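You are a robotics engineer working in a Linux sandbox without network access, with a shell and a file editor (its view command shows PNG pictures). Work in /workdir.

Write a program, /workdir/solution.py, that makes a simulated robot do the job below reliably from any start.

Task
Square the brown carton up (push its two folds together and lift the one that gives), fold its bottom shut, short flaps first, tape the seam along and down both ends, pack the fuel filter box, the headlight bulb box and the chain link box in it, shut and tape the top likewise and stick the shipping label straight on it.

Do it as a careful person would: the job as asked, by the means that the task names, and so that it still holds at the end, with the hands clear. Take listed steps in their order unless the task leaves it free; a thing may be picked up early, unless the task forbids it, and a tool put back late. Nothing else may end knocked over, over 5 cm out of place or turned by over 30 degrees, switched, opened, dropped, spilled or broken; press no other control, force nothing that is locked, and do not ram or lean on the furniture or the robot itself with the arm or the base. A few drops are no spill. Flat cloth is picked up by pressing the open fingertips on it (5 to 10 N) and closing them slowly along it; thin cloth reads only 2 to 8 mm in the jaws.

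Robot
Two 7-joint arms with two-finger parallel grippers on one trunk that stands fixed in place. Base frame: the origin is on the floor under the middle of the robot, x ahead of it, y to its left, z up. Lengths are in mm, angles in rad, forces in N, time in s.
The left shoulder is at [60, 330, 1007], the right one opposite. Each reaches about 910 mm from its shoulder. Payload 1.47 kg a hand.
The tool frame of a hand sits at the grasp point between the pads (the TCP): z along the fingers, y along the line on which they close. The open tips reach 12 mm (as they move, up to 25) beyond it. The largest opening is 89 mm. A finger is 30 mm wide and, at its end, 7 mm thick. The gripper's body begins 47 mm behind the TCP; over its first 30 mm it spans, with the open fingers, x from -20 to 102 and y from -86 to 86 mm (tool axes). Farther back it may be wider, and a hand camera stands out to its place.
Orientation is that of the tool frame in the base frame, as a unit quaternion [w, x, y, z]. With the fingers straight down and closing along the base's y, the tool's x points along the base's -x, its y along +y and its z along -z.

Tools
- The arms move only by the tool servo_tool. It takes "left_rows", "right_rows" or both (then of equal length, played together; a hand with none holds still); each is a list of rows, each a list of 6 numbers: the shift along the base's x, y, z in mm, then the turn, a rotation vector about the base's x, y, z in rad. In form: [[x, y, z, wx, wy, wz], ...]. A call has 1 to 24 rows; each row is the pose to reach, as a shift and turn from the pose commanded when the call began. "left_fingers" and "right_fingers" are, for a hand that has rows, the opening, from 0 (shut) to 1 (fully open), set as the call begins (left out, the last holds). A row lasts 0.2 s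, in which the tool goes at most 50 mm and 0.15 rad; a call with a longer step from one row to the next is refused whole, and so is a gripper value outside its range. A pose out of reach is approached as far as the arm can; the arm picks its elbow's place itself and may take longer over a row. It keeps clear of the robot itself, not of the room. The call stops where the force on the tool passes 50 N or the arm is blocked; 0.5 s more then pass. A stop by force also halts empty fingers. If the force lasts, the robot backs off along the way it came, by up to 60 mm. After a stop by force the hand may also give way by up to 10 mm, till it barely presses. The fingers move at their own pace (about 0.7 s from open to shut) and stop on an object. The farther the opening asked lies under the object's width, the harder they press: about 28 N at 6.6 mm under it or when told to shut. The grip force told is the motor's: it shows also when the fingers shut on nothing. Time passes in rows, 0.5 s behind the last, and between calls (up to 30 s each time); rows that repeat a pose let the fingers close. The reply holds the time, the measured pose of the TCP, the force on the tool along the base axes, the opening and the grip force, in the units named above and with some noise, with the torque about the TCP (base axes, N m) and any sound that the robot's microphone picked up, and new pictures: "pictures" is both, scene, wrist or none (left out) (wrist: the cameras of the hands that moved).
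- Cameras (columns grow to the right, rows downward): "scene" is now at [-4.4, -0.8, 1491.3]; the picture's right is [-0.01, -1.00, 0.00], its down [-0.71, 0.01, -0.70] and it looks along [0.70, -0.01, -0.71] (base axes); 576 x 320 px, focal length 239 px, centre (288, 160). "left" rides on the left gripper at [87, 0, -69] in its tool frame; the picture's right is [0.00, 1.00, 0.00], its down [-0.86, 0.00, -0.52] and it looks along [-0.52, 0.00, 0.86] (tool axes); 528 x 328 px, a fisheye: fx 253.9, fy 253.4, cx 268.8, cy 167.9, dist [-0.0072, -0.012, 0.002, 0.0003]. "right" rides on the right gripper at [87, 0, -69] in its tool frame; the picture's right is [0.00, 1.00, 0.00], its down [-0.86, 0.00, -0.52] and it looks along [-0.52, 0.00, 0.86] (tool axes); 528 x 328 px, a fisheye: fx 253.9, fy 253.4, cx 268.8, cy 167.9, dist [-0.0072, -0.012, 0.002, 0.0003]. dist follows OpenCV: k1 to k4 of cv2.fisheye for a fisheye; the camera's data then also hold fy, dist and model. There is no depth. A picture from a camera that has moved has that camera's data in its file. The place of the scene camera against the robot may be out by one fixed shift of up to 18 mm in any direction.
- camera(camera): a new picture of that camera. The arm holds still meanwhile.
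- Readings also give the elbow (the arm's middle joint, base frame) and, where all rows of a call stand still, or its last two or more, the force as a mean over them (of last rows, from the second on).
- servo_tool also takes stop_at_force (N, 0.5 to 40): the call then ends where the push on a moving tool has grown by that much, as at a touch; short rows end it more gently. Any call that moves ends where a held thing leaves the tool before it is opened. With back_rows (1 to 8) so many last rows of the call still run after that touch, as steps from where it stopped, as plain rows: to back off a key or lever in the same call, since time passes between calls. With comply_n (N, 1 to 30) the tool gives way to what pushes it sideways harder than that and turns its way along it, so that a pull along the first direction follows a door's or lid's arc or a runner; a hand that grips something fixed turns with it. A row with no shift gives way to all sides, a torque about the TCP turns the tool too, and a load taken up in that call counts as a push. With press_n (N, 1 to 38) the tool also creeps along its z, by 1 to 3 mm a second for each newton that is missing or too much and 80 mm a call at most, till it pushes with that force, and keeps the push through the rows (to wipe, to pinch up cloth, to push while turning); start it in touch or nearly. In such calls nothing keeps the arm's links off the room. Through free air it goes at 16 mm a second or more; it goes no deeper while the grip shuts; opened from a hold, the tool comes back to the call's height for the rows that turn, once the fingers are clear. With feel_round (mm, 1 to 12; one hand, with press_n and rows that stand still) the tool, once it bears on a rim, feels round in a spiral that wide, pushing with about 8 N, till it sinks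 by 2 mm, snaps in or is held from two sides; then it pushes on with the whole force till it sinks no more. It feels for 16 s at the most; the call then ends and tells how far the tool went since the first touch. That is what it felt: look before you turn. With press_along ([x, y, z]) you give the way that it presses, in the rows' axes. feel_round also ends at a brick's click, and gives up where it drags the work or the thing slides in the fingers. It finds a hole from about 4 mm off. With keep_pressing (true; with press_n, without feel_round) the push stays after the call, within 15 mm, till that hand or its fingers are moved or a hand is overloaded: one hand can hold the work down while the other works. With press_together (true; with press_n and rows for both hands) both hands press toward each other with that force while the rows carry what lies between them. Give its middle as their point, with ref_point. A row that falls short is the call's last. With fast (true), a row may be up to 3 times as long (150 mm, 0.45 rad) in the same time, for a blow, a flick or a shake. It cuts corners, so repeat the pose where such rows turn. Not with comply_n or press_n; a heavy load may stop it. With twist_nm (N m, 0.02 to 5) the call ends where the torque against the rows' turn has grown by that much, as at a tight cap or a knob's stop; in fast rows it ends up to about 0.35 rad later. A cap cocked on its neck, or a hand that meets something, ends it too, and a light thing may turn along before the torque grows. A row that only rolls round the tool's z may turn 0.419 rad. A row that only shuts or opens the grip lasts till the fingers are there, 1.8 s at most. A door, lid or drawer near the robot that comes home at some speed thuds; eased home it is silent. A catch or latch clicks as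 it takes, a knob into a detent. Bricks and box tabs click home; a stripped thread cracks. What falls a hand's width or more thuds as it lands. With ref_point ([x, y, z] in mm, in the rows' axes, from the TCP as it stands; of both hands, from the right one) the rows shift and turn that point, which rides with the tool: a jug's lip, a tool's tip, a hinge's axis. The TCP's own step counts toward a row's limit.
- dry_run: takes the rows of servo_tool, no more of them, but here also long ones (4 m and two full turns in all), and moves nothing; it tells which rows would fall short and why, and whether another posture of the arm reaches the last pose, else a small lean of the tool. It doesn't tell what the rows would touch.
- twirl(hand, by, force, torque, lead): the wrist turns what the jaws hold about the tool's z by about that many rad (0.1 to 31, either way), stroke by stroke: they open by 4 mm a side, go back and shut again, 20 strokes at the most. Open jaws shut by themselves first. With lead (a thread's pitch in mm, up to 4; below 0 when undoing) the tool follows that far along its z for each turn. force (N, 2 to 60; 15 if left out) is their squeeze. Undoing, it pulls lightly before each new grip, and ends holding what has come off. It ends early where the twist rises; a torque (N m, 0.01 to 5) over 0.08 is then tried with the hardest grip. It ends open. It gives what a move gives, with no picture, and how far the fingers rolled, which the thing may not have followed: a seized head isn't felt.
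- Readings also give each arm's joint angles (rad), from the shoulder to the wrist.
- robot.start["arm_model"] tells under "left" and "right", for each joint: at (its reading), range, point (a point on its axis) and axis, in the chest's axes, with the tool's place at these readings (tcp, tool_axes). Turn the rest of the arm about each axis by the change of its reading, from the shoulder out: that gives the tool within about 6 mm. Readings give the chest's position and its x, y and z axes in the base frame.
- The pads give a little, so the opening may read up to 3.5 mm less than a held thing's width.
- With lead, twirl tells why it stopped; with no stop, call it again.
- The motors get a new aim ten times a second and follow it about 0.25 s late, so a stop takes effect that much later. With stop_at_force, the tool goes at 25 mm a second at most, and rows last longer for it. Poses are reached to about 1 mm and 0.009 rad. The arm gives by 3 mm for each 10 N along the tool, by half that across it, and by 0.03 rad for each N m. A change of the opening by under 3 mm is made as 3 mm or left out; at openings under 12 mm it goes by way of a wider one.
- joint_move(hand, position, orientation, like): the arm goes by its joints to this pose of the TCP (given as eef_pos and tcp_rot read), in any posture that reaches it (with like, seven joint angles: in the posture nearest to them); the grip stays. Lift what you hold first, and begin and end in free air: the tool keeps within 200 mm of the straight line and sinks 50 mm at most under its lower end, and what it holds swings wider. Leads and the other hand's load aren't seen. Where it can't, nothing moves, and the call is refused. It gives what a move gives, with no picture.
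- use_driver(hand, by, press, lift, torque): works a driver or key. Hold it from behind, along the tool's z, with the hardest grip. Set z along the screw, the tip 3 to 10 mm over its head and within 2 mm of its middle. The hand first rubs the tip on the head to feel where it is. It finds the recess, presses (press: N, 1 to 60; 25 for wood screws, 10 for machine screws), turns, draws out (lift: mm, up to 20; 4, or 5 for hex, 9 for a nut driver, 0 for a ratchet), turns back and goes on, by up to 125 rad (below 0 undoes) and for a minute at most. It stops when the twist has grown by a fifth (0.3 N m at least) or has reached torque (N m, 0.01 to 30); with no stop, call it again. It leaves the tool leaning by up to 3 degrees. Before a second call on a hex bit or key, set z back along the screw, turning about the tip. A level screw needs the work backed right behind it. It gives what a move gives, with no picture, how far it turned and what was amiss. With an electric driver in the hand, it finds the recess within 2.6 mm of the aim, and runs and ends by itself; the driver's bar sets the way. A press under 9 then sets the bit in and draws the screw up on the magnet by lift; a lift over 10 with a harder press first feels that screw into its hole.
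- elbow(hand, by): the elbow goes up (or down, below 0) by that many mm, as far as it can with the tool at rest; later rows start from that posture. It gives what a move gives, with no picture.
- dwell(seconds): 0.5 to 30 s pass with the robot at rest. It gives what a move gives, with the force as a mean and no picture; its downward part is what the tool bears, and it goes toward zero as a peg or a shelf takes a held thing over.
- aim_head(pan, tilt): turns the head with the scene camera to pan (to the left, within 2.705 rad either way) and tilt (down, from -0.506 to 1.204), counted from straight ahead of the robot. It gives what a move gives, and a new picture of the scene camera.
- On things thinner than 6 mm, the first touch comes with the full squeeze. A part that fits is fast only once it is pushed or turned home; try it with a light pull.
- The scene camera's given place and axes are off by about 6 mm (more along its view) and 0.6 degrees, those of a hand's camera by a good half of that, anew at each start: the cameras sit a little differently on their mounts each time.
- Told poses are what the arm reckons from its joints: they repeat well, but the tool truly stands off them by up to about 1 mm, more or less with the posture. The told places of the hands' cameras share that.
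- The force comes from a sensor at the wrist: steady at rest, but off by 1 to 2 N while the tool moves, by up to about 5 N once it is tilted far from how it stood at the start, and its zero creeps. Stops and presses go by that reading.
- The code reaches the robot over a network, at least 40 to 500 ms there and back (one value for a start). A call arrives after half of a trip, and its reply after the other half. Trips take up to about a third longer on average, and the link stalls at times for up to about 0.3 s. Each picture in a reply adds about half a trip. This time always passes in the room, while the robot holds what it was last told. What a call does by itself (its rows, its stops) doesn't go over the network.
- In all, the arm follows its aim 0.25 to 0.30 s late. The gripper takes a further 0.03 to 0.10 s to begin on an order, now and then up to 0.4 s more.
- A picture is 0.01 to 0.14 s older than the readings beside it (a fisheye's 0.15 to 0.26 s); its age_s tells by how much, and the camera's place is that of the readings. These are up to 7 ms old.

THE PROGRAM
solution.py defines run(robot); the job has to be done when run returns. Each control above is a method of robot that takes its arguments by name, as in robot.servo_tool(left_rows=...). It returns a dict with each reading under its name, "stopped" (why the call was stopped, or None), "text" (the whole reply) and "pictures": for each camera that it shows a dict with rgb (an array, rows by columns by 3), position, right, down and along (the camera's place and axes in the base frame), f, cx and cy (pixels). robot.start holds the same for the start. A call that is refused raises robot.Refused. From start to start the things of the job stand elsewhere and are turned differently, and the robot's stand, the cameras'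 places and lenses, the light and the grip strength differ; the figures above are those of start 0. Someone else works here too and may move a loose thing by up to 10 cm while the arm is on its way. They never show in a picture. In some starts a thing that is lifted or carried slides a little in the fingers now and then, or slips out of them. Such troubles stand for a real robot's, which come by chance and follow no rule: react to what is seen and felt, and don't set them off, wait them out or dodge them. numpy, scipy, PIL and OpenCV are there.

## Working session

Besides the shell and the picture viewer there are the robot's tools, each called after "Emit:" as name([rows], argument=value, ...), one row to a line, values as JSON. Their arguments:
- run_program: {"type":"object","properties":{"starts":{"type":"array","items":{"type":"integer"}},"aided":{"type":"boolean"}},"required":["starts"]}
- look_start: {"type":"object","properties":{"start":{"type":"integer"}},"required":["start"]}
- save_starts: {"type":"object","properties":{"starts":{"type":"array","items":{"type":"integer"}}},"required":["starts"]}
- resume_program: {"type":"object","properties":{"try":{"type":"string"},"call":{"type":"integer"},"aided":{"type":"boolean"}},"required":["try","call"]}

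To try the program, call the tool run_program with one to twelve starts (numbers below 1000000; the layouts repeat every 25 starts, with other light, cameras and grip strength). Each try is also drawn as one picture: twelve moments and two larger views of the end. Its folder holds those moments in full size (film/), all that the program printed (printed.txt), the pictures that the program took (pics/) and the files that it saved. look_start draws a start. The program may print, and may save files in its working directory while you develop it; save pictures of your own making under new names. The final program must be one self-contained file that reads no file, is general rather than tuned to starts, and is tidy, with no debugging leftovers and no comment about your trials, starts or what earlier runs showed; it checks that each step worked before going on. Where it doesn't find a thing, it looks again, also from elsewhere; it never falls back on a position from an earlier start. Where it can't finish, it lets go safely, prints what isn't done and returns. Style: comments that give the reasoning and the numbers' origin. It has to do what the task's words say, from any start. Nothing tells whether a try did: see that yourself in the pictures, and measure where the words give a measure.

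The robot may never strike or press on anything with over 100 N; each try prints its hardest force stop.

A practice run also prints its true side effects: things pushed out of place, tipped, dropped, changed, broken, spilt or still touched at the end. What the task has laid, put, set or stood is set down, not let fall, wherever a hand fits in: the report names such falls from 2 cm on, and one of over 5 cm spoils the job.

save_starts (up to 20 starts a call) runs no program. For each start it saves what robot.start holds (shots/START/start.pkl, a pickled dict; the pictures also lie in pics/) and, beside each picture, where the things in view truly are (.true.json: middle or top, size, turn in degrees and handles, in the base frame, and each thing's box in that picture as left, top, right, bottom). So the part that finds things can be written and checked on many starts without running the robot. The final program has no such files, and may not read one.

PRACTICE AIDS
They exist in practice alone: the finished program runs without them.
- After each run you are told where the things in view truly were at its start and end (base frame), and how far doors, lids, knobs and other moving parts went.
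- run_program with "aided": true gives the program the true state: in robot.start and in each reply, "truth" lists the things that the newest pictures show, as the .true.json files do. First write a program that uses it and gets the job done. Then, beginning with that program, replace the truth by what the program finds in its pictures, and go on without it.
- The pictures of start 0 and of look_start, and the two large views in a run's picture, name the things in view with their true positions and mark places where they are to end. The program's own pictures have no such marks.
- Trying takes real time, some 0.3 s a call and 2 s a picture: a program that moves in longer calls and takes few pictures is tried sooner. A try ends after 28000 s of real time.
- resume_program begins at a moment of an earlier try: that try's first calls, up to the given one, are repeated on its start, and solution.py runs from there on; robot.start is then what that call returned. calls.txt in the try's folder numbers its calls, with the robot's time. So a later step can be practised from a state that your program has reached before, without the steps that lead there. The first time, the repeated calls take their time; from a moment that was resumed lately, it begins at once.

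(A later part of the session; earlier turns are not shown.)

```bash
cd /workdir && sed -n 1,300p prog/e_job.py
```

```text
# ---------------------------------------------------------------- the job

FLAT, GUN, LABEL = 'flat carton', 'tape gun', 'label'

WORK_DEPTH = 395        # of the table's front part; behind it stand things that are no part of the job

# From where the table is searched: each hand's own half first, then the rest of what it can see.
STATIONS = {LEFT: [V(610, 110, TABLE), V(560, -100, TABLE), V(680, 300, TABLE)],
            RIGHT: [V(610, -380, TABLE), V(580, -620, TABLE), V(560, -120, TABLE)]}


def together(stages):
    return {hand: [stage[hand] for stage in stages] for hand in stages[0]}


class Job(Arms):
    def __init__(self, robot):
        super().__init__(robot)
        self.places = {}            # the loose things on the table, as last seen
        self.carton = None          # once it is squared
        self.height = 0             # of the carton's top
        self.near_edge = self.left_edge = None
        self.bench = None           # where the carton is worked on
        self.lid_held = False

    # ------------------------------------------------------------ finding things and room

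    def over(self):
        """A height of the TCP at which the fingers, and a box in them, pass over everything."""
        return TABLE + max(self.height, LABEL_HEIGHT) + 75

    def survey(self):
        for hand, names in ((LEFT, [*BOXES, LABEL]), (RIGHT, [FLAT, GUN])):
            station = STATIONS[hand][0]
            self.unwind(hand, view_pose(hand, station, 480))
            pic = self.picture(hand)
            if hand == LEFT:
                self.near_edge, self.left_edge = table_edges(pic, station)
            for name in names:
                place = spot(pic, name, station, 330)
                if place:
                    self.places[name] = place
        for hand, names in ((LEFT, [*BOXES, LABEL]), (RIGHT, [FLAT, GUN])):
            self.rest(OTHER[hand])
            for name in names:
                self.locate(name)

    def locate(self, name):
        """Looks closely where a thing was last seen, and searches the table if it isn't there."""
        hand, distance = (RIGHT, 370) if name in (FLAT, GUN) else (LEFT, 320)
        place = self.places.get(name)
        for station in [None, *STATIONS[hand]]:
            if station is not None:
                place = spot(self.look(hand, station, 480, self.over()), name, station, 330)
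            if place:
                place = spot(self.look(hand, place.p, distance, self.over()), name, place.p, 120)
            if place:
                self.places[name] = place
                return place
        raise Setback(f'the {name} is nowhere to be seen')

    def measure(self, hand, model, target, distance, least, what):
        """Looks at the carton, which has to fit the model, and notes its place."""
        pic = self.look(hand, target, distance, self.over())
        for reach, spread in ((25, 8), (125, 40)):
            score, place = match(pic, model, self.carton, reach, spread)
            if score > least:
                self.carton = place
                return pic
        raise Setback(f'the carton is not seen {what}')

    def blocks(self, names):
        return [block for name in names if name in self.places for block in blocks_of(name, self.places[name])]

    def others(self, name):
        """All that stands about one thing."""
        blocks = self.blocks(set(self.places) - {name})
        if self.carton:
            blocks.append(Block(self.carton, HALF_W + BOARD, HALF_L + BOARD, self.height))
        return blocks

    def find_room(self, wish, points, stages, feet):
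        """The place nearest to wish for some work, and the points that it needs free there.

        For the work at wish, points are what the carton sweeps, stages the hands' poses, and feet the points that
        have to be over the table. Label and gun must be clear; a box can be moved, which counts as 50 mm of way.
        """
        points = np.vstack([points] + [hand_points(pose, 25) for stage in stages for pose in stage.values()])
        back = Block(Place(V(self.near_edge + WORK_DEPTH + 300, 0, TABLE), 0), 300, 1000, 60)
        fixed, boxes = self.blocks([LABEL, GUN]) + [back], self.blocks(BOXES)
        least, best = math.inf, None
        for shift in sorted((V(x, y, 0) for x, y in itertools.product(range(-250, 251, 10), repeat=2)), key=norm):
            if norm(shift) >= least:
                break
            if min(foot[0] for foot in feet) + shift[0] < self.near_edge:
                continue
            if not all(in_reach(hand, moved(pose, shift)) for stage in stages for hand, pose in stage.items()):
                continue
            free = clearance(points + shift, fixed)
            cost = norm(shift) + 8 * max(15 - free, 0) + 50 * sum(clearance(points + shift, [box]) < 10 for box in boxes)
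            if free > 6 and cost < least:
                least, best = cost, shift
        return None if best is None else (Place(wish.p + best, wish.yaw), points + best)

    def clear_away(self, points):
        """Parks the boxes that stand among the points; tells whether there were any."""
        names = [name for name in BOXES if clearance(points, self.blocks([name])) < 10]
        for name in sorted(names, key=lambda name: -self.places[name].p[1]):
            self.park(name, points)
        return bool(names)

    # ------------------------------------------------------------ picking and setting down

    def close_in(self, hand, name, grasp, hover):
        """Hovers over a thing until it is seen where it was expected: someone may have moved it meanwhile."""
        model, least = MODELS[name]
        for _ in range(4):
            expected = self.places[name]
            self.travel({hand: moved(grasp(), hover * UP)}, self.over(), {hand: OPEN})
            score, place = match(self.picture(hand), model, expected, 14, 6)
            if score > least - .05:
                self.places[name] = place
                if norm(place.p - expected.p) < 8:
                    return
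            else:
                self.locate(name)
        raise Setback(f'the {name} is not where it was seen')

    def box_grip(self, name, ways):
        """Of the ways (turn, tilt, grip) to hold a box, the one with the most room: (pose, opening, way), or None."""
        box, place, blocks = BOXES[name], self.places[name], self.others(name)
        best, most = None, -math.inf
        for (turn, tilt, grip), play, cant in itertools.product(ways, (24, 14), (0, -12, 12)):
            pose = box_grasp(box, Place(place.p, place.yaw + turn), tilt, grip, cant=cant)
            opening = (box.length if turn % 180 else box.width) + play
            twist = abs(wrap(place.yaw + turn - heading(place.p - SHOULDER[LEFT])))
            free = clearance(hand_points(pose, opening), blocks)
            merit = min(free, 15) + play / 2 - twist / 20 - tilt / 10 - abs(cant)
            if opening <= OPEN and twist < 125 and free > 3 and in_reach(LEFT, moved(pose, 80 * UP)) and merit > most:
                best, most = (pose, opening, (turn, tilt, grip)), merit
        return best

    def pick_box(self, name, ways):
        def plan():
            found = self.box_grip(name, ways)
            if not found:
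                raise Setback(f'the fingers have no room at the {name}')
            return found
        self.rest(RIGHT)
        self.close_in(LEFT, name, lambda: plan()[0], 80)
        pose, opening, way = plan()
        self.move(LEFT, moved(pose, 80 * UP), gap=opening)
        if self.move(LEFT, pose, touch=5):
            raise Setback(f'the fingers met something above the {name}')
        self.take(LEFT, name, BOXES[name].length if way[0] % 180 else BOXES[name].width)
        return way

    def take(self, hand, name, width):
        """Shuts the jaws and lifts; their gap has to be the thing's width, less what the pads give."""
        self.grip(hand, 0)
        if abs(self.gap(hand) + 1.5 - width) > 4:
            self.grip(hand, min(width + 20, OPEN))
            raise Setback(f'the jaws missed the {name}')
        self.holding[hand] = self.aim[hand]
        self.shift(hand, 80 * UP, step=15)

    def set_down(self, hand, pose, gap):
        """Lowers the held thing till it is borne, and opens the jaws. It may have slid down in them."""
        self.wait()
        self.move(hand, moved(pose, 10 * UP), touch=4) or self.move(hand, moved(pose, -8 * UP), step=2, touch=3)
        if self.pose(hand)[0][2] - pose[0][2] > 18:
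            raise Setback('something is in the way of setting down')
        self.holding[hand] = None
        self.grip(hand, min(gap, OPEN))

    def park(self, name, keep_free):
        """Moves a box to an open spot on the left of the table, lengthwise to the arm."""
        box, blocks = BOXES[name], self.others(name)

        def merit(place):
            room = min(clearance(footprint(place, box.length / 2, box.width / 2), blocks),
                       clearance(keep_free, blocks_of(name, place)))
            return min(room, 70) - norm(place.p - V(500, 250, TABLE)) / 20
        spots = [Place(V(x, y, TABLE), 0) for x in np.arange(self.near_edge + 65, 690, 20)
                 for y in np.arange(60, self.left_edge - 50, 20)]
        target = max(spots, key=merit)
        turn, tilt, grip = self.pick_box(name, list(itertools.product((0, 90, 180, 270), (0, 20, 40), (0, -15))))
        pose = box_grasp(box, Place(target.p, -(turn % 180)), tilt, grip)
        self.travel({LEFT: moved(pose, 30 * UP)}, self.over(), step=30)
        self.set_down(LEFT, pose, self.gap(LEFT) + 20)
        self.places[name] = target
        self.shift(LEFT, 60 * UP)

    # ------------------------------------------------------------ squaring up

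    def room_to_square(self, flat):
        stages = [squaring_poses(flat, angle, squeeze) for angle, squeeze in ((0, -22), (25, 0), (45, 0), (65, 0), (85, 0))]
        stages.append(clamp_poses(flat.at(0, STOP - SLIDE - HALF_L, LYING), flat.yaw, 0, 130))
        feet = [flat.at(-30, y) for y in (-FOLD - 25, FOLD + 25)]
        return self.find_room(flat, footprint(flat, RIM, FOLD + 5), stages, feet)

    def room_to_swing(self, flat, end, angle):
        places = [swung(flat, end, angle * part) for part in (0, .5, 1)]
        stages = [{RIGHT: swing_pose(place, end, np.sign(angle), 15)} for place in places]
        return self.find_room(flat, np.vstack([footprint(place, RIM + 5, FOLD + 5) for place in places]), stages,
                              [place.p - 90 * X for place in places])

    def plan_flat(self, flat):
        """Room to square the flat carton as it is turned, or else to turn it further: (room, end to push, angle)."""
        room = abs(flat.yaw) < 33 and self.room_to_square(flat)
        if room:
            return room, 0, 0
        angle = np.clip(-flat.yaw, -30, 30)
        for end in (-1, 1):
            room = self.room_to_swing(flat, end, angle)
            if room and abs(angle) > 5:
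                return room, end, angle
        raise Setback('there is no room to open the carton')

    def lay_out(self):
        """Slides and turns the flat carton till its bottom faces the robot and both hands get at its folds."""
        for _ in range(20):
            self.rest(LEFT)
            flat = self.locate(FLAT)
            (target, needed), end, angle = self.plan_flat(flat)
            half_way = Place((flat.p + target.p) / 2, flat.yaw)
            if self.clear_away(np.vstack([needed, footprint(half_way, RIM, FOLD)])):
                continue
            if norm(target.p - flat.p) > 5:
                # Fingers grip card better than the table does, but it lags by about a seventh of the way.
                self.travel({RIGHT: moved(drag_pose(flat), 12 * UP)}, self.over())
                self.bear(RIGHT, drag_pose(flat), 7)
                self.shift(RIGHT, 1.15 * (target.p - flat.p), step=8)
            elif angle:
                sense = np.sign(angle)
                start = swing_pose(flat, end, sense, 15)
                self.travel({RIGHT: moved(start, 20 * UP)}, self.over(), {RIGHT: 0})
                self.move(RIGHT, start, *(swing_pose(swung(flat, end, a), end, sense) for a in np.linspace(0, angle, 5)), step=8)
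            else:
                return flat
            self.shift(RIGHT, 40 * UP, step=15)
        raise Setback('the flat carton does not follow the fingers')

    def square(self):
        flat = self.lay_out()
        start = squaring_poses(flat, 0, -36)
        self.travel({hand: moved(pose, 20 * UP) for hand, pose in start.items()}, self.over(), {LEFT: 0, RIGHT: 0})
        level = {}      # the creases are met to a millimetre only if each hand has felt the table
        for hand in HANDS:
            self.shift(hand, -36 * UP, step=2, touch=2)
            level[hand] = hand_points(self.pose(hand), 0)[:, 2].min() - TABLE
            if abs(level[hand]) > 3:
                raise Setback('a finger did not come down beside the carton')

        def poses(angle, squeeze):
            return {hand: moved(pose, level[hand] * UP) for hand, pose in squaring_poses(flat, angle, squeeze).items()}
        self.path(together([poses(0, -36), poses(0, -18)]), step=6)
        self.grip(RIGHT, 25)
        idle = self.force(RIGHT)
        # The arms give way: 22 mm of squeeze make the 15 to 20 N under which the fold starts to rise.
        self.path(together([poses(0, 22)]), step=4)
        self.path(together([poses(angle, 22) for angle in (5, 8, 12, 18, 25)]), step=3)
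        if norm(self.force(RIGHT) - idle) < 4:
            raise Setback('the fold did not give')
        self.path(together([poses(a, np.interp(a, [25, 60], [22, 5])) for a in range(30, 86, 5)]), step=8)
        self.shift(LEFT, flat.at(0, 110, 170) - flat.p)
        # Creases spring back by some 48 degrees, so the walls are bent to 135, which is as far as they go.
        self.move(RIGHT, *(poses(a, 4)[RIGHT] for a in range(95, 136, 10)), step=8)
        self.wait(2)
        self.move(RIGHT, *(poses(a, 4)[RIGHT] for a in (125, 115, 105, 95, 90)), step=8)
        self.shift(RIGHT, flat.at(0, -10, 40) - flat.p, step=8)
        self.carton, self.height = flat.shifted(y=STOP - SLIDE - HALF_L), 2 * LYING
        self.measure_tube()
        del self.places[FLAT]

    def measure_tube(self):
        self.rest(LEFT)
        self.measure(RIGHT, TUBE_MODEL, self.carton.at(z=self.height), 300, .62, 'squared up')

    # ------------------------------------------------------------ turning the carton

    def find_bench(self):
        """Where the carton can be turned, folded, packed and taped; at best midway in both arms' ranges."""
        wish = Place(V(500, -180, TABLE), 0)
        stages = [clamp_poses(wish.at(z=LID + HIGH_GRIP), 0, LEAST_LEAN, 130),
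                  {LEFT: slot_pose(wish, 'headlight bulb box', 100)}, {LEFT: far_flap_pose(wish.raised(RIM), 0, 15)}]
        swept = np.vstack([footprint(wish.shifted(-20), 110, HALF_L + 10), footprint(wish, 35, 165)])   # by carton and gun
        room = self.find_room(wish, swept, stages, [wish.at(-84)])
        if not room:
            raise Setback('there is no room to stand the carton')
        return room

    def quarter_turn(self, before, after, grip=0):
        """Tips the carton's near side up and sets it on the bench. Its middle goes from one height to the other.

        The fingers end grip mm above the middle. The right hand leans back at first and forward at last, as evenly
        as the things under its camera allow.
        """
        def poses(place, height, lean, half):
            return clamp_poses(place.at(*height * UP + Ry(lean - last) @ UP * grip), place.yaw, lean, half)
```

```bash
cd /workdir && sed -n 301,600p prog/e_job.py
```

```text
        wide, tight = 130, 100          # 8 mm of squeeze a side make 10 N
        high = 200                      # the corners swing 147 mm wide
        for last in range(40, LEAST_LEAN - 1, -5):
            if clearance(hand_points(poses(self.bench, after, last, wide)[RIGHT], 0), self.blocks(self.places)) > 12:
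                break
        first = last - 96               # the carton lags a little
        ready = poses(self.carton, before, first, wide)
        self.travel(poses(self.carton, before + 60, -20, wide + 10), TABLE + self.height + 50, {LEFT: 0, RIGHT: 0})
        self.path(together([poses(self.carton, before, -20, wide), ready]), step=25)
        idle = self.force(LEFT)
        self.path(together([poses(self.carton, before, first, tight)]), step=5)
        self.path(together([poses(self.carton, high, first, tight)]
                           + [poses(self.bench, high, lean, tight) for lean in range(first, last + 1, 16)]
                           + [poses(self.bench, after + 12, last, tight)]), step=18, turn=.1)
        held = norm(self.force(LEFT) - idle) > 4
        self.path(together([poses(self.bench, after, last, tight)]), step=3)
        self.path(together([poses(self.bench, after, last, wide)]), step=6)
        self.carton = self.bench
        for hand in HANDS:
            self.rest(hand)
        if not held:
            raise Setback('the carton was not between the hands')

    def stand_up(self):
        self.bench, needed = self.find_bench()
        if self.clear_away(needed):
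            self.measure_tube()
        self.quarter_turn(LYING, RIM)
        self.height = 2 * RIM

    def turn_over(self):
        self.quarter_turn(RIM, LYING)
        self.quarter_turn(LYING, LID, HIGH_GRIP)
        self.height = LID + RIM

    # ------------------------------------------------------------ folding

    def measure_rim(self, height):
        self.rest(LEFT)
        return self.measure(RIGHT, rim_model(height), self.carton.at(z=height + RIM), 230, .62, 'standing open')

    def fold(self, height):
        """Folds the upper four flaps of the carton, whose middle is so high; the left hand then holds them.

        A flap takes 4 N and the carton weighs 1 N, so every push is balanced by the other hand or comes from above.
        Flaps spring half way back, so each is held until the next one covers it.
        """
        self.measure_rim(height)
        middle, yaw = self.carton.raised(height), self.carton.yaw

        def left_short(angle):      # the fingertips' end face rolls over the flap from its upper edge to its lower one
            upper = angle < 32
            point = on_flap(middle, -Y, angle, np.interp(angle, [32, 90], [68, 56]) - (0 if upper else 30), -12)
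            return put(point, ori(yaw - 90, 58), (15 if upper else -15, 0, TIP))

        def right_short(angle):     # one finger folds this flap, and the other comes down on the left one
            return pressing(on_flap(middle, Y, angle, HALF_L - OPEN / 2, -12), yaw, 10, OPEN, 1)
        self.travel({LEFT: left_short(-12), RIGHT: right_short(-12)}, self.over(), {LEFT: 0, RIGHT: OPEN})
        idle = self.force(RIGHT)[2]
        self.path({LEFT: [left_short(a) for a in (0, 15, 30, 45, 60, 75, 90, 90, 90, 90)],
                   RIGHT: [right_short(a) for a in (0, 15, 30, 42, 48, 52, 56, 70, 82, 95)]}, step=6)
        if self.force(RIGHT)[2] - idle < 1.5:
            raise Setback('the short flaps are not under the fingers')

        # The far flap is pressed on its edge and drawn in by friction; from 45 degrees on it keeps the short ones down.
        self.shift(LEFT, middle.at(0, 40, 110) - middle.p)
        self.move(LEFT, far_flap_pose(middle, 0, 30), far_flap_pose(middle, 0, 8))
        depths = {0: 12, 10: 12, 22: 10, 30: 8, 38: 6, 45: 5, 60: 4, 75: 4, 90: 8}
        self.move(LEFT, *(far_flap_pose(middle, a, -depth) for a, depth in depths.items() if a <= 45), step=4)
        self.shift(RIGHT, 110 * UP, step=15)
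        self.move(LEFT, *(far_flap_pose(middle, a, -depth) for a, depth in depths.items() if a > 45), step=6)
        far = pressing(middle.at(42, -5, LID), yaw + 95, 50)        # with the knuckles out of the near flap's arc
        self.travel({RIGHT: moved(far, 15 * UP)}, self.over() - 30, {RIGHT: 0})
        if abs(self.bear(RIGHT, far, 15)) > 7:
            raise Setback('the far flap is not down')

        # One left finger folds the near flap, and the other comes down on the far one.
        def near(angle):
            return pressing(on_flap(middle, X, angle, HALF_W - 24, 70), yaw - 90, 45, 48, 1)
        self.travel({LEFT: near(-12)}, self.over() - 20, {LEFT: 48})
        idle = self.force(LEFT)[2]
        self.move(LEFT, *(near(a) for a in range(0, 91, 15)), step=6)
        if not -3 < self.bear(LEFT, near(90), 15, idle) < 8:
            raise Setback('the flaps are not shut')
        self.shift(RIGHT, middle.at(0, -60, 60) - middle.p)
        self.height, self.lid_held = height + LID, True

    # ------------------------------------------------------------ taping

    def pick_gun(self):
        self.close_in(RIGHT, GUN, lambda: gun_grasp(self.places[GUN]), 130)
        pose = gun_grasp(self.places[GUN])
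        self.move(RIGHT, moved(pose, 60 * UP), gap=60)
        if self.move(RIGHT, pose, touch=6) and self.pose(RIGHT)[0][2] > pose[0][2] + 4:
            raise Setback('the fingers met something above the tape gun')
        self.take(RIGHT, GUN, 23)

    def put_back(self, hand):
        """Returns the held thing to where it was taken from."""
        pose = self.holding[hand]
        self.move(hand, moved(pose, (self.aim[hand][0][2] - pose[0][2]) * UP), moved(pose, 40 * UP), step=30, turn=.1)
        self.set_down(hand, pose, self.gap(hand) + (35 if hand == RIGHT else 12))
        self.shift(hand, 80 * UP)

    def make_way(self, middle):
        """Once the tape holds the flaps the left hand leaves the seam, but it still has to keep the carton from tipping."""
        *way, hold = way_aside(middle)
        self.shift(LEFT, middle.at(0, 10, 35) - middle.p, step=15)
        self.move(LEFT, moved(self.aim[LEFT], -60 * X), *way, gap=0)
        self.unwind(LEFT, way[-1], ELBOW_BACK)
        self.move(LEFT, moved(hold, 12 * UP))
        self.bear(LEFT, hold, 15)

    def tape(self, height):
        self.measure(RIGHT, lid_model(height), self.carton.at(0, -90, height + LID), 260, .52, 'shut')
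        middle, yaw = self.carton.raised(height), self.carton.yaw
        self.rest(RIGHT)
        self.pick_gun()
        # Half a turn of the wrist points the gun down. Midway the elbow is set so that the wrist has the range for it.
        midway = self.carton.at(0, -310, 265), ori(0, 45, -90)
        beside = midway[0], gun_pose(middle.p, yaw, 40)[1]
        lifted = self.aim[RIGHT]
        self.move(RIGHT, midway, step=30, turn=.1)
        self.unwind(RIGHT, midway, ELBOW_OUT)

        # What the gun's own weight does to the force and to the arm, at both ends of its range of pitch.
        idle, sag = {}, {}
        for pitch, pose in ((40, beside), (95, gun_pose(middle.at(0, -150, -10), yaw, 95))):
            self.move(RIGHT, pose, step=30, turn=.1)
            self.wait()
            idle[pitch], sag[pitch] = self.force(RIGHT), self.pose(RIGHT)[0] - pose[0]
        error = np.zeros(3)         # of the carton's and the roller's places, as felt so far

        def roll_to(point, normal, pitch):
            """Tape takes hold from 4 N on. On the walls the lever is long, and much more would pry the jaws open."""
            newtons = 5.3 + 2.2 * normal[2]
            part = (pitch - 40) / 55
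            give = part * GIVE[95] + (1 - part) * GIVE[40]
            for _ in range(8):
                roller = middle.at(*point + error - newtons * give @ normal) - part * sag[95] - (1 - part) * sag[40]
                self.move(RIGHT, gun_pose(roller, yaw, pitch), step=4, turn=.06)
                force = (self.force(RIGHT) - part * idle[95] - (1 - part) * idle[40]) @ Rz(yaw) * (Y + UP)
                felt = unit(force + normal)
                excess = force @ felt - newtons
                error[:] += np.clip(.7 * excess * (felt @ give @ felt), -3, 3) * felt
                if force @ felt > 4.4 and excess < 4:
                    return
            raise Setback('the roller lost the carton')

        for point, normal, pitch in tape_stroke():
            roll_to(point, normal, pitch)
            if point[1] == -30:
                self.make_way(middle)
        for pitch in (46, 52, 56):  # raising the handle brings the blade to the tape
            self.move(RIGHT, gun_pose(middle.at(*point + error - 5 * normal) - sag[40], yaw, pitch), turn=.05)
            if 'snap' in self.heard:
                break
        self.move(RIGHT, gun_pose(middle.at(0, 140, 20), yaw, 55), gun_pose(middle.at(0, 135, 100), yaw, 55), step=12)
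        self.move(RIGHT, gun_pose(middle.at(0, -100, 110), yaw, 60), (middle.at(0, -280, 290), midway[1]), step=30, turn=.1)
        self.unwind(RIGHT, self.aim[RIGHT])
        self.move(RIGHT, midway, lifted, step=30, turn=.1)
        self.put_back(RIGHT)
        self.move(LEFT, *way_aside(middle)[::-1])
        self.lid_held = False
        self.check_tape(height)

    def measure_taped(self, height):
        self.rest(LEFT)
        return self.measure(RIGHT, taped_model(height), self.carton.at(z=height + LID), 260, .45, 'shut')

    def check_tape(self, height):
        """Looks at the seam from above and from both ends, as glare hides the tape in any one view."""
        pics = [self.measure_taped(height)]
        middle, tails = self.carton.raised(height), []
        for hand in (RIGHT, LEFT):
            pics.append(self.look(hand, middle.at(0, SIDE[hand] * 290), 250, self.over()))
            tails += [taped(pics[-1], middle, SIDE[hand] * (HALF_L + BOARD), z) for z in (36, 18)]
        seam = [any(taped(pic, middle, y, LID) for pic in pics) for y in range(-90, 91, 30)]
        if not all(seam + tails):
            raise Setback('the tape does not run along the seam and down both ends')

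    # ------------------------------------------------------------ packing

    def pack(self, name):
        slot = SLOTS[name]
        self.measure_rim(LID)
        ways = [(turn, slot.tilt, slot.grip) for turn in (0, 180)]
        if not self.box_grip(name, ways):
            self.park(name, footprint(self.carton, HALF_W, HALF_L))
        self.pick_box(name, ways)
        above = [slot_pose(self.carton, name, z - slot.floor) for z in (205, 190, 145, 100)]
        self.travel({LEFT: above[0]}, self.over(), step=30)
        if self.move(LEFT, *above[1:], touch=6):
            raise Setback(f'the {name} met the carton')
        self.set_down(LEFT, slot_pose(self.carton, name), min(BOXES[name].width + 6, WIDEST_GAP))
        del self.places[name]
        self.move(LEFT, slot_pose(self.carton, name, 30), step=8)
        self.move(LEFT, *above[::-1], gap=30, step=20)

    # ------------------------------------------------------------ labelling

    def stick_label(self):
        self.measure_taped(LID)
        self.rest(RIGHT)
        label = self.locate(LABEL)
        self.places[LABEL] = Place(label.p, wrap(label.yaw, 180))
        skew = min(22 - self.places[LABEL].yaw, 0)      # pointing farther left, the wrist would be over the carton
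        self.travel({LEFT: (LEVEL[0], REST[LEFT][1])}, self.over())
        self.unwind(LEFT, self.aim[LEFT])
        self.move(LEFT, (LEVEL[0], LEVEL[1] @ Rz(90)), LEVEL)
        self.close_in(LEFT, LABEL, lambda: label_grasp(self.places[LABEL].shifted(-35), LABEL_HEIGHT, 62, skew), 90)
        label = self.places[LABEL]
        self.move(LEFT, label_grasp(label.shifted(-35), LABEL_HEIGHT - 6, 62, skew), gap=30, step=20)
        # The slanting jaws rise before they shut, or they would lever the label against its stand.
        self.move(LEFT, *(label_grasp(label, LABEL_HEIGHT + z, 62, skew) for z in (-4, 7)), step=8)
        self.grip(LEFT, 0)
        self.move(LEFT, label_grasp(label, LABEL_HEIGHT + 40, 75, skew), step=4)
        self.shift(LEFT, 100 * UP, step=20)
        self.picture(LEFT)

        # The label's far end droops and lands first. Its near end sticks to the lower finger, so the right hand
        # pins it to the carton while the left one slides off.
        target, top = Place(self.carton.p, self.carton.yaw - 90), 2 * LID
        self.move(LEFT, LEVEL, label_grasp(target, top + 110, 70, skew), step=25, turn=.1)
        self.move(LEFT, label_grasp(target, top + 70, 70, skew), step=20)

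        def pat(y, above=0):
            return pressing(self.carton.at(0, y, top + above), self.carton.yaw + 90, 35, 30)
        self.travel({RIGHT: pat(-110, 40)}, self.over(), {RIGHT: 30})
        self.picture(RIGHT)
        self.move(LEFT, label_grasp(target, top + 14, 70, skew), step=6)
        self.move(RIGHT, pat(-30, 25))
        self.move(RIGHT, pat(-30, -7), step=8)
        self.move(LEFT, label_grasp(target, top + 18, 70, skew), gap=13)
        self.move(LEFT, label_grasp(target.shifted(-36), top + 18, 70, skew), step=6)
        self.move(LEFT, label_grasp(target.shifted(-70), top + 80, 70, skew + 20), LEVEL)
        self.move(RIGHT, pat(-30, 8), *(pat(y, above) for y in (5, 45) for above in (8, -6, 8)), pat(0, 60), step=15)
        self.move(RIGHT, pat(-60, 100))
        self.picture(RIGHT)

    # ------------------------------------------------------------ the whole

    def let_go(self):
        """Frees the hands without dropping or dragging anything."""
        for hand in (RIGHT, LEFT):
            self.aim[hand] = self.pose(hand)
            self.shift(hand, max(self.over() - self.aim[hand][0][2], 30) * UP, step=15)
            if self.holding[hand] and self.gap(hand) > 10:
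                self.put_back(hand)
            self.holding[hand] = None
            self.rest(hand)
        self.lid_held = False

    def steps(self):
        return [('find the things', self.survey),
                ('square the carton up', self.square),
                ('stand it bottom up', self.stand_up),
                ('fold the bottom shut', lambda: self.fold(RIM)),
                ('tape the bottom', lambda: self.tape(RIM)),
                ('turn the carton over', self.turn_over),
                *((f'pack the {name}', lambda name=name: self.pack(name)) for name in BOXES),
                ('fold the top shut', lambda: self.fold(LID)),
                ('tape the top', lambda: self.tape(LID)),
                ('stick the label on', self.stick_label)]


def run(robot):
    job = Job(robot)
    steps = job.steps()
    for number, (name, step) in enumerate(steps):
        for _ in range(3):
            try:
                step()
                break
            except (Setback, robot.Refused) as why:
                print(f'Could not {name}: {why}')
                job.let_go()
        else:
            print('Not done: ' + '; '.join(name for name, _ in steps[number:]))
            return
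    print('The carton is packed, taped and labelled.')
```

```bash
cd /workdir && cat prog/z_dev.py tools/build.py tools/t7.py tools/all.sh tools/sum.sh
```

```text
# ================================================================ DEV HARNESS
import pickle, base64, sys, traceback, time, zlib
np.set_printoptions(precision=1, suppress=True, linewidth=250)
_log = open('log.txt', 'w')
def log(*a): print(*a, file=_log, flush=True)
def _f(v, n=0): return ','.join('%.*f' % (n, x) for x in v)
class Spy:
    def __init__(s, robot, n): s.r = robot; s.start = robot.start; s.Refused = robot.Refused; s.n = n; s.last = dict(robot.start); s.job = None; s.recs = []
    def __getattr__(s, name):
        def f(**kw):
            fr = sys._getframe(1); chain = []
            while fr:
                if fr.f_code.co_name not in ('call', 'path', 'move', 'shift', '<lambda>', 'run', '<module>') and fr.f_code.co_filename == __file__: chain.append('%s:%d' % (fr.f_code.co_name, fr.f_lineno))
                fr = fr.f_back
            chain += ['dev:0'] * 2
            try: rep = getattr(s.r, name)(**kw)
            finally: s.n += 1
            s.last.update(rep); d = s.last
            T = {t['name'].replace('brown carton ', ''): t for t in rep.get('truth') or []}
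            o = ' '.join('%s%.0f' % (''.join(w[0] for w in n.split()), t['now']) for n, t in sorted(T.items()) if abs(t.get('now', 0)) > 1.5 and n not in ('back wall', 'right wall'))
            c = T.get('brown carton')
            if c: o += ' C %s y%.0f t%.0f' % (_f(c['centre']), c['yaw'], c['tilt'])
            if chain[0].startswith(('pack', 'set_down', 'park', 'take', 'carry')) or chain[1].startswith(('pack', 'set_down', 'park')): o += ''.join(' %s %s y%.0f t%.0f' % (n[:2], _f(T[n]['centre']), T[n]['yaw'], T[n]['tilt']) for n in BOXES if n in T and norm(V(*T[n]['centre'])[:2] - d['left_eef_pos'][:2]) < 70)
            hands = [h for h in HANDS if h + '_rows' in kw or kw.get('hand') == h or kw.get('camera') == h]
            txt = ''
            for h in HANDS:
                F = V(*d[h + '_force'])
                if h in hands: txt += ' %s[%s|F %s|g%.0f]' % (h[0].upper(), _f(d[h + '_eef_pos']), _f(F, 1), d[h + '_finger_gap'])
                elif norm(F) > 4: txt += ' %s[F %s]' % (h[0], _f(F))
                q = V(*d[h + '_joint angles'])
                if h in hands and (abs(q[[0, 2, 4, 6]]).max() > 2.95 or q[5] < -1.55 or q[3] > 2.75): txt += ' !q ' + _f(q, 1)
                if h + '_rows' in kw and not rep['stopped']:
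                    e = norm(V(*d[h + '_eef_pos']) - s.job.aim[h][0] - kw[h + '_rows'][-1][:3])
                    if e > 6 + norm(F): txt += ' !short %.0f q %s' % (e, _f(q, 1))
            st = rep.get('stopped')
            if o == getattr(s, 'o', None): o = ''
            else: s.o = o
            dull = chain[0].split(':')[0] in ('wait', 'picture', 'travel', 'unwind') and '!' not in txt and not st and not rep.get('heard') and all(norm(d[h + '_force']) < 6 for h in hands)
            who = [c for c in chain if c.split(':')[0] not in ('wait', 'picture', 'travel', 'look', 'grip', 'rest')][0]
            log('.' if dull else '', s.n, who, chain[0][:4] if chain[0] != who else '', txt, o, 'heard ' + str(rep['heard']) if rep.get('heard') else '', ('touch' if 'as was asked' in st else '!STOP ' + st[:150]) if st else '')
            s.recs.append((s.n, chain, {k: v for k, v in d.items() if k not in ('pictures', 'truth', 'arm_model')}, T))
            if name == 'camera': pickle.dump((rep['pictures'][kw['camera']], T, s.recs[-1][2], dict(s.job.mount)), open('p%03d.pkl' % s.n, 'wb'))
            s.T = T
            return rep
        return f
_match = match
def match(pic, model, guess, reach, spread):
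    score, place = _match(pic, model, guess, reach, spread)
    name = next((n for n, m in MODELS.items() if m[0] is model), 'carton')
    log('.' if reach > 300 else '', '# match', name, '%.2f' % score, _f(place.p[:2], 1), '%.1f' % place.yaw, 'moved', _f((place.p - guess.p)[:2], 1))
    return score, place
_taped = taped
def taped(pic, middle, y, z):
    f = lambda xs: np.median(tones(pic, V([middle.at(x, y, z) for x in xs])) @ V(0, 1, -1))
    print('%.2f' % (f(range(-14, 15, 2)) - f([s * x for s in (-1, 1) for x in range(40, 66, 3)])), file=_log, end=' tape\n' if z == 18 else ' ')
    return _taped(pic, middle, y, z)
def snap(job, hand, p, R):
    job.travel({hand: (p, R)}, job.over()); job.picture(hand)
def run(robot):
    state = pickle.loads(zlib.decompress(base64.b64decode(DEV['state']))) if DEV.get('state') else None
    spy = Spy(robot, state['n'] if state else 0); job = spy.job = Job(spy)
    def unpack(v):
        if isinstance(v, dict): return {k: unpack(x) for k, x in v.items()}
        return Place(v[1], v[2]) if isinstance(v, tuple) and len(v) == 3 and isinstance(v[0], str) and v[0] == 'Place' else v
    def pack(v):
        if isinstance(v, dict): return {k: pack(x) for k, x in v.items()}
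        return ('Place', v.p, v.yaw) if isinstance(v, Place) else v
    if state: job.__dict__.update(unpack(state['job'])); job.first_pics = {h: [0] * 9 for h in HANDS}
    try:
        for i, (name, step) in enumerate(job.steps()):
            if i < DEV['first']: continue
            pickle.dump({'n': spy.n, 'job': pack({k: v for k, v in job.__dict__.items() if k not in ('robot', 'readings', 'first_pics')})}, open('state%d.pkl' % i, 'wb'))
            if i > DEV['last']: log('== END before', i, 'call', spy.n); break
            log('== STEP', i, name, 'call', spy.n, '%.0fs' % spy.last['clock'])
            for attempt in range(DEV['tries']):
                try: step(); break
                except (Setback, robot.Refused) as why:
                    log('!! SETBACK', name, why); print('SETBACK', name, str(why)[:100])
                    spy.camera(camera='scene')
                    if DEV['tries'] > 1: job.let_go()
            else: return
        if DEV.get('after'): exec(DEV['after'], globals(), {'job': job, 'spy': spy})
    except Exception:
        log(traceback.format_exc()); print('EXC', traceback.format_exc()[-300:])
    finally:
        if DEV['last'] < 11: spy.camera(camera='scene'); robot.aim_head(pan=2.6, tilt=0)
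        pickle.dump(spy.recs, open('recs.pkl', 'wb'))
"""build.py final | build.py FIRST LAST [RUN] [tries=N] [after=CODE]"""
import sys, glob, pickle, base64, zlib
src='\n'.join(open(f).read() for f in sorted(glob.glob('/workdir/prog/[a-y]_*.py')))
open('/workdir/tmp/prog.py','w').write(src)
a=[x for x in sys.argv[1:] if '=' not in x]; kw=dict(x.split('=',1) for x in sys.argv[1:] if '=' in x)
if not a: sys.exit()
if a[0]!='final':
    dev={'first':int(a[0]),'last':int(a[1]),'tries':int(kw.get('tries',1)),'after':kw.get('after')}
    if len(a)>2:
        d=glob.glob('/workdir/runs/%s*'%a[2])[0]; raw=open(d+'/state%s.pkl'%a[0],'rb').read()
        dev['state']=base64.b64encode(zlib.compress(raw)).decode(); print('resume try',d.split('/')[-1],'call',pickle.loads(raw)['n'])
    src+=open('/workdir/prog/z_dev.py').read().replace('__file__','run.__code__.co_filename')+'\nDEV = %r\n'%dev
open('/workdir/solution.py','w').write(src); compile(src,'s','exec')
"""whole job on the kinematic stand-in"""
import emu, re, sys
from emu import *
from t4 import tplaces
np.set_printoptions(precision=1,suppress=True,linewidth=200)
src=open('/workdir/tmp/prog.py').read()
src=re.sub(r"raise Setback\((?!'there is no room|f'the fingers have no)","IGN(",src).replace('error[:] +=','error[:] += 0 *').replace('if 2.5 < push < 8','if 1')
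G={'IGN':lambda *a:None,'__name__':'x'}; exec(src,G)
E=pickle.load(open('/workdir/tmp/edges.pkl','rb'))
ARMS=[20]
class EJ(G['Job']):
    def picture(s,h): return None
    def park(s,name,k): print('P:'+name[:4],end=' '); super().park(name,k)
    def locate(s,name):
        hand,d=(RIGHT,370) if name in (FLAT,GUN) else (LEFT,320)
        s.look(hand,s.places[name].p,d,s.over()); return s.places[name]
    def measure(s,hand,model,target,d,*a): s.look(hand,target,d,s.over())
    def close_in(s,hand,name,grasp,hover): s.travel({hand:moved(grasp(),hover*UP)},s.over())
    def bear(s,hand,pose,*a): s.move(hand,pose); return 0
    def check_tape(s,*a): pass
    def check_label(s,*a): pass
    def check_hold(s,*a): pass
    def check_packed(s,*a): pass
    def lay_out(s):
        for i in range(20):
            flat=s.places[FLAT]; (t,needed),end,angle=s.plan_flat(flat)
            if s.clear_away(needed): continue
            if norm(t.p-flat.p)>5: s.places[FLAT]=t
            elif angle: s.places[FLAT]=G['swung'](flat,end,angle)
            else: s.rest(LEFT); s.locate(FLAT); return flat
    def shift(s,hand,by,**k): return super().shift(hand,by*(20/36 if k.get('touch') else 1),**k)
    def call(s,c,**k):
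        n=len(s.robot.trace); r=super().call(c,**k); fr=sys._getframe(1)
        while fr.f_code.co_name in ('path','move','shift','travel','look','grip','bear'): fr=fr.f_back
        who='%s:%d'%(fr.f_code.co_name,fr.f_lineno); blocks=s.others('')
        for q,err in s.robot.trace[n:]:
            pts={}; hp={}
            if err>5 and not who.startswith('rest'): s.note(who,'ERR',-err,' '.join('%s%s'%(h[0],q[h]) for h in HANDS if h+'_rows' in k))
            for h in HANDS:
                p,R,P,A=K[h].fk(q[h]); z=R[:,2]
                pts[h]=np.vstack([np.linspace(P[3],P[5],8),P[5]+A[5]*15,P[5]-A[5]*15,np.linspace(p-247*z,p-175*z,3)])
                hp[h]=np.vstack([pts[h],p+R@CAMERA,np.linspace(p-175*z,p-70*z,4)])
                if h+'_rows' not in k: continue
                m=np.minimum(q[h]-K[h].rng[:,0],K[h].rng[:,1]-q[h])
                if m.min()<.3 and not who.startswith('rest'): s.note(who,h[0]+'J%d'%(m.argmin()+1),m.min())
                c=min(clearance(pts[h],blocks),pts[h][:,2].min()-800)-45
                if c<12 and not who.startswith(('set_down','pack','rest')): s.note(who,h[0]+'link',c)
            D=norm(hp[LEFT][:,None]-hp[RIGHT][None],axis=2); c=D.min()-90
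            if c<ARMS[0]: s.note(who,'arms',c,'%d,%d'%np.unravel_index(D.argmin(),D.shape))
        return r
    def note(s,who,what,v,extra=''):
        if v<s.notes.get((who,what),(99,))[0]: s.notes[who,what]=v,extra
def sim(n,last=99,skip=()):
    q={h:K[h].ik(*REST[h],ELBOW_UP,pull=0)[0] for h in HANDS}
    j=EJ(Emu(q)); j.places={k:G['Place'](*v) for k,v in tplaces(n).items()}; j.near_edge,j.left_edge=E[n]; out=[]
    for i,(name,step) in enumerate(j.steps()):
        if not i or i>last or i in skip: continue
        j.notes={}
        try: step()
        except G['Setback'] as e: out.append('%d !!%s'%(i,e)); break
        out+=['%d:%s %s %.2g %s'%(i,*k,*v) for k,v in j.notes.items()]
    return out,j
def plan(n):
    o,j=sim(n,5,(3,4)); print(n,j.bench.p[:2],'; '.join(o)) if j.bench else print(n,o)
if __name__=='__main__':
    for n in map(int,sys.argv[1:]) if sys.argv[1:] else range(25): print(n,'; '.join(sim(n)[0]))
#!/bin/bash
cd /workdir; python3 tools/build.py; cd tools; for i in 0 1; do python3 t7.py $(seq $i 2 24) > ../tmp/o$i.txt & done; wait; cat ../tmp/o[01].txt | python3 -c "
import sys,re
o=[]
for l in sys.stdin:
    m=re.match(r'((?:P:\w+ )*)(\d+) (.*)',l); p,n,r=m.groups()
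    keep=[x[:34].strip() for x in r.strip().split('; ') if '!!' in x or 'ERR' in x or re.search(r'link -|arms -(9|1\d|2\d)|J\d 0.0',x)]
    if keep: o.append((int(n),p,keep[:4]))
for x in sorted(o): print(*x)
"
#!/bin/bash
# usage: sum.sh RUNPREFIX : only trouble lines
for d in /workdir/runs/$1*; do echo "== ${d##*/} $(grep -c . $d/calls.txt) calls; $(grep '== ' $d/log.txt | tail -1)"; grep '!\|thud\|Traceback\|Error' $d/log.txt | grep -v '^ [0-9]* \(square\|fold\|make_way\).*left the tool' | sed 's/; the commanded pose.*//; s/ b[bt]f[0-9]* .*\( C [0-9]\)/\1/' | cut -c1-${W:-170} | head -${N:-12}; done; date +%T
```

```bash
cd /workdir && ls runs | tail -14; ls runs/051*/ runs/049*/ | tr '\n' ' '; echo; cat tools/vt.py tools/mont.py tools/last.sh; ls runs/052_start57 | tr '\n' ' '
```

```text
045_start2
046_start2
047_start2
048_start2
049_start2
050_start2
051_start2
052_start50
052_start54
052_start56
052_start57
052_start69
052_start71
053_start69
runs/049_start2/: calls.txt film film.png log.txt p186.pkl p192.pkl p210.pkl p216.pkl p234.pkl p240.pkl p258.pkl p278.pkl p281.pkl pics printed.txt recs.pkl solution.py state10.pkl state6.pkl state7.pkl state8.pkl state9.pkl  runs/051_start2/: calls.txt film film.png log.txt p376.pkl p382.pkl p389.pkl p396.pkl p401.pkl p411.pkl pics printed.txt recs.pkl solution.py state11.pkl 
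import sys,pickle,glob; sys.path[:0]=['/workdir/tools','/workdir/tmp']
from vis import ortho,save
from prog import *
np.set_printoptions(precision=1,suppress=True,linewidth=200)
def lp(run,n,hand=RIGHT):
    d=sorted(glob.glob('/workdir/runs/%s*'%run))[-1]
    pic,T,r,m=pickle.load(open(d+'/p%03d.pkl'%n,'rb'))
    if 'dist' in pic:
        w,x,y,z=r[hand+'_tcp_rot']; R=Rotation.from_quat([x,y,z,w]).as_matrix()
        pic=dict(pic,position=V(*pic['position'])+R@m.get(hand,np.zeros(3)))
    return pic,T,r
def marks(pic,model,place,px=.75):
    return [ '%s %.2f'%(m.kind,sweep(pic,[m],place.p,0,[place.yaw],px)[0]) for m in model]
import sys
from PIL import Image
# usage: mont.py out cols scale files...
out, cols, sc = sys.argv[1], int(sys.argv[2]), float(sys.argv[3])
ims=[Image.open(f).convert('RGB') for f in sys.argv[4:]]
ims=[i.resize((int(i.width*sc),int(i.height*sc)),Image.LANCZOS) for i in ims]
W=max(i.width for i in ims);H=max(i.height for i in ims)
m=Image.new('RGB',(W*cols,H*((len(ims)+cols-1)//cols)))
for k,i in enumerate(ims): m.paste(i,((k%cols)*W,(k//cols)*H))
m.save(out)
#!/bin/bash
# usage: last.sh FROMSTEP [npics cols scale]   (env R=run prefix)
d=$(ls -d /workdir/runs/${R}* | sort -V | tail -1); echo $d; sed -n "/== STEP ${1:-[0-9]*} /,\$p" $d/log.txt | grep -v '^\.'; tail -1 $d/calls.txt
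[ -n "$2" ] && python3 /workdir/tools/mont.py /workdir/tmp/m.png ${3:-2} ${4:-1} $(ls $d/pics/*.png | sort -V | tail -$2)
date +%T
calls.txt film film.png log.txt p004.pkl p008.pkl p014.pkl p017.pkl p020.pkl p023.pkl p026.pkl p029.pkl p035.pkl p038.pkl p041.pkl p048.pkl p055.pkl p074.pkl p080.pkl p093.pkl p109.pkl p122.pkl p142.pkl p145.pkl p215.pkl p216.pkl pics printed.txt recs.pkl solution.py state0.pkl state1.pkl state2.pkl state3.pkl state4.pkl 
```

```bash
cd /workdir && cat tools/sub.py tools/emu.py; nproc; df -h . | tail -1
```

```text
P='/workdir/prog/'
A,B,C,D,J,Z=[P+n for n in ('a_base.py','b_vision.py','c_arms.py','d_poses.py','e_job.py','z_dev.py')]
def sub(f,a,b,n=1):
    s=open(f).read(); assert s.count(a)==n,(f,a,s.count(a)); open(f,'w').write(s.replace(a,b))
def between(f,a,b,new):
    """replace from the start of a up to (not including) b"""
    s=open(f).read(); assert s.count(a)==1,(a,s.count(a)); i=s.index(a); j=s.index(b,i); open(f,'w').write(s[:i]+new+s[j:])
import sys; sys.path[:0]=['/workdir/tools','/workdir/tmp','/workdir/src']
from base0 import Kin, ARM, logR, rv, R2q, q2R
from prog import *
import pickle
np.set_printoptions(precision=1,suppress=True,linewidth=200)
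K={h:Kin(ARM[h],V(0,0,1007)) for h in HANDS}
PAR=dict(pull=0.0,w=np.ones(7),q0=V(0,-.3,0,1.9,0,1.4,0),mask=np.ones(7))
def step(h,q,p,R):
    k=K[h]; W=np.diag(1/PAR['w'])
    for it in range(12):
        p1,R1,P,A=k.fk(q); e=np.r_[(p-p1)/300,logR(R@R1.T)]
        if it and norm(e)<1e-3: break
        J=np.vstack([np.cross(A,p1-P).T/300,A.T]); Ji=W@J.T@np.linalg.inv(J@W@J.T+1e-3*np.eye(6))
        dq=Ji@e
        lim=((q<=k.rng[:,0]+.051)&(dq<0))|((q>=k.rng[:,1]-.051)&(dq>0))
        if lim.any(): J[:,lim]=0; dq=J.T@np.linalg.solve(J@J.T+1e-3*np.eye(6),e)
        if it==0: dq+=PAR['pull']*(np.eye(7)-Ji@J)@((PAR['q0']-q)*PAR['mask'])
        q=np.clip(q+dq*min(1,.3/(abs(dq).max()+1e-9)),k.rng[:,0]+.05,k.rng[:,1]-.05)
    return q,norm(e)*300
class Emu:
    class Refused(Exception): pass
    def __init__(s,q,cmd=None):
        s.q={h:V(*q[h]) for h in HANDS}; s.cmd=dict(cmd) if cmd else {h:K[h].fk(s.q[h])[:2] for h in HANDS}; s.trace=[]; s.ends=[]; s.gap={h:89 for h in HANDS}; s.start=s.rep()
    def rep(s):
        d={'stopped':None,'text':''}
        for h in HANDS: d.update({h+'_eef_pos':s.cmd[h][0],h+'_tcp_rot':R2q(s.cmd[h][1]),h+'_force':np.zeros(3),h+'_finger_gap':s.gap[h],h+'_joint angles':s.q[h]})
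        return d
    def dwell(s,**k): return s.rep()
    def joint_move(s,hand,position,orientation,like):
        s.cmd[hand]=V(*position),q2R(orientation); s.q[hand]=K[hand].ik(*s.cmd[hand],like,pull=0)[0]; return s.rep()
    def servo_tool(s,**kw):
        c0=dict(s.cmd); hs=[h for h in HANDS if h+'_rows' in kw]
        for i in range(len(kw[hs[0]+'_rows'])):
            err=0
            for h in hs:
                r=kw[h+'_rows'][i]; s.cmd[h]=c0[h][0]+r[:3],rv(r[3:])@c0[h][1]; s.q[h],e=step(h,s.q[h],*s.cmd[h]); err=max(err,e)
            s.trace.append((dict(s.q),err))
        s.ends.append(dict(s.q)); return s.rep()
def unpack(v):
    if isinstance(v, dict): return {k: unpack(x) for k, x in v.items()}
    return Place(v[1], v[2]) if isinstance(v, tuple) and len(v) == 3 and isinstance(v[0], str) else v
if __name__=='__main__':
    st=pickle.load(open('/workdir/runs/040_start2/state2.pkl','rb')); recs={n:r for n,c,r,T in pickle.load(open('/workdir/runs/040_start2/recs.pkl','rb'))}
    for pull in (0,.005,.02,.05):
        PAR['pull']=pull
        J=unpack(st['job']); e=Emu({h:recs[56][h+'_joint angles'] for h in HANDS},J['aim']); j=Job(e); j.__dict__.update(J)
        try: j.stand_up()
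        except Setback: pass
        print(pull)
        for i in (0,1,3,4): print(' ',e.ends[i][LEFT],e.ends[i][RIGHT])
2
/dev/vda        252G  2.2G   79G   3% /
```

```bash
cd /workdir && ls runs/051*/pics runs/049*/pics; python3 tools/mont.py tmp/m.png 3 0.9 $(ls runs/051*/pics/*.png | sort -V | tail -4) $(ls runs/049*/pics/*right.png | sort -V | tail -4 | head -2); grep -v '^\.' runs/051*/log.txt | cut -c1-150
```

```text
runs/049_start2/pics:
232_right.json
232_right.png
239_left.json
239_left.png
258_right.json
258_right.png
265_left.json
265_left.png
284_right.json
284_right.png
291_left.json
291_left.png
310_right.json
310_right.png
332_right.json
332_right.png
335_right.json
335_right.png
373_scene.json
373_scene.png

runs/051_start2/pics:
431_left.json
431_left.png
438_right.json
438_right.png
444_left.json
444_left.png
451_left.json
451_left.png
458_left.json
458_left.png
464_right.json
464_right.png
474_right.json
474_right.png
== STEP 11 stick the label on call 370 794s
 # match carton 0.63 511.4,-180.7 2.4 moved 0.0,0.0
 # match label 0.88 622.5,41.0 0.0 moved -6.5,0.0
 386 stick_label:1203   L[520,130,1010|F 0.0,0.1,0.6|g89] !q 0.6,0.2,-0.2,2.8,-0.0,-1.3,1.6   
 # match label 0.88 622.0,40.0 0.0 moved -0.5,-1.0
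 390 stick_label:1206   L[527,40,880|F -0.2,0.4,-0.1|g30]   
 391 stick_label:1207   L[562,40,882|F -0.1,0.1,0.1|g30]   
 392 stick_label:1208 grip  L[563,40,893|F -2.4,3.4,16.3|g2]   
 393 stick_label:1209   L[559,40,921|F 0.0,0.2,-0.2|g0]   
 394 stick_label:1210   L[559,40,1021|F 0.1,0.1,0.0|g0]   
 397 stick_label:1216   L[509,-118,1021|F 0.2,0.0,-0.3|g0]   
 398 stick_label:1217   L[509,-118,981|F -0.2,-0.2,0.4|g0]   
 402 stick_label:1223   L[510,-117,925|F 0.1,0.9,0.4|g0]   
 403 stick_label:1224   R[512,-214,957|F -0.3,-0.4,0.1|g30] btf90 ftf90 lbf90 ltf90 lw88 rtf90 C 588,-176,850 y-89 t90  
 404 stick_label:1225   R[513,-214,929|F -2.6,-1.2,8.6|g30]   
 405 stick_label:1226   L[509,-119,929|F 0.1,0.0,-0.1|g13] r[F -2,-1,8]   
 406 stick_label:1227   L[508,-82,929|F -0.2,-0.6,-0.1|g13] r[F -2,-1,9]   
 407 stick_label:1228   L[521,130,1010|F -0.1,0.0,0.0|g13] r[F -2,-1,8]   
 408 stick_label:1229   R[511,-183,992|F -0.3,-0.4,0.0|g30]   
 409 stick_label:1230   R[515,-244,1032|F -0.2,-0.6,0.0|g30]   
```

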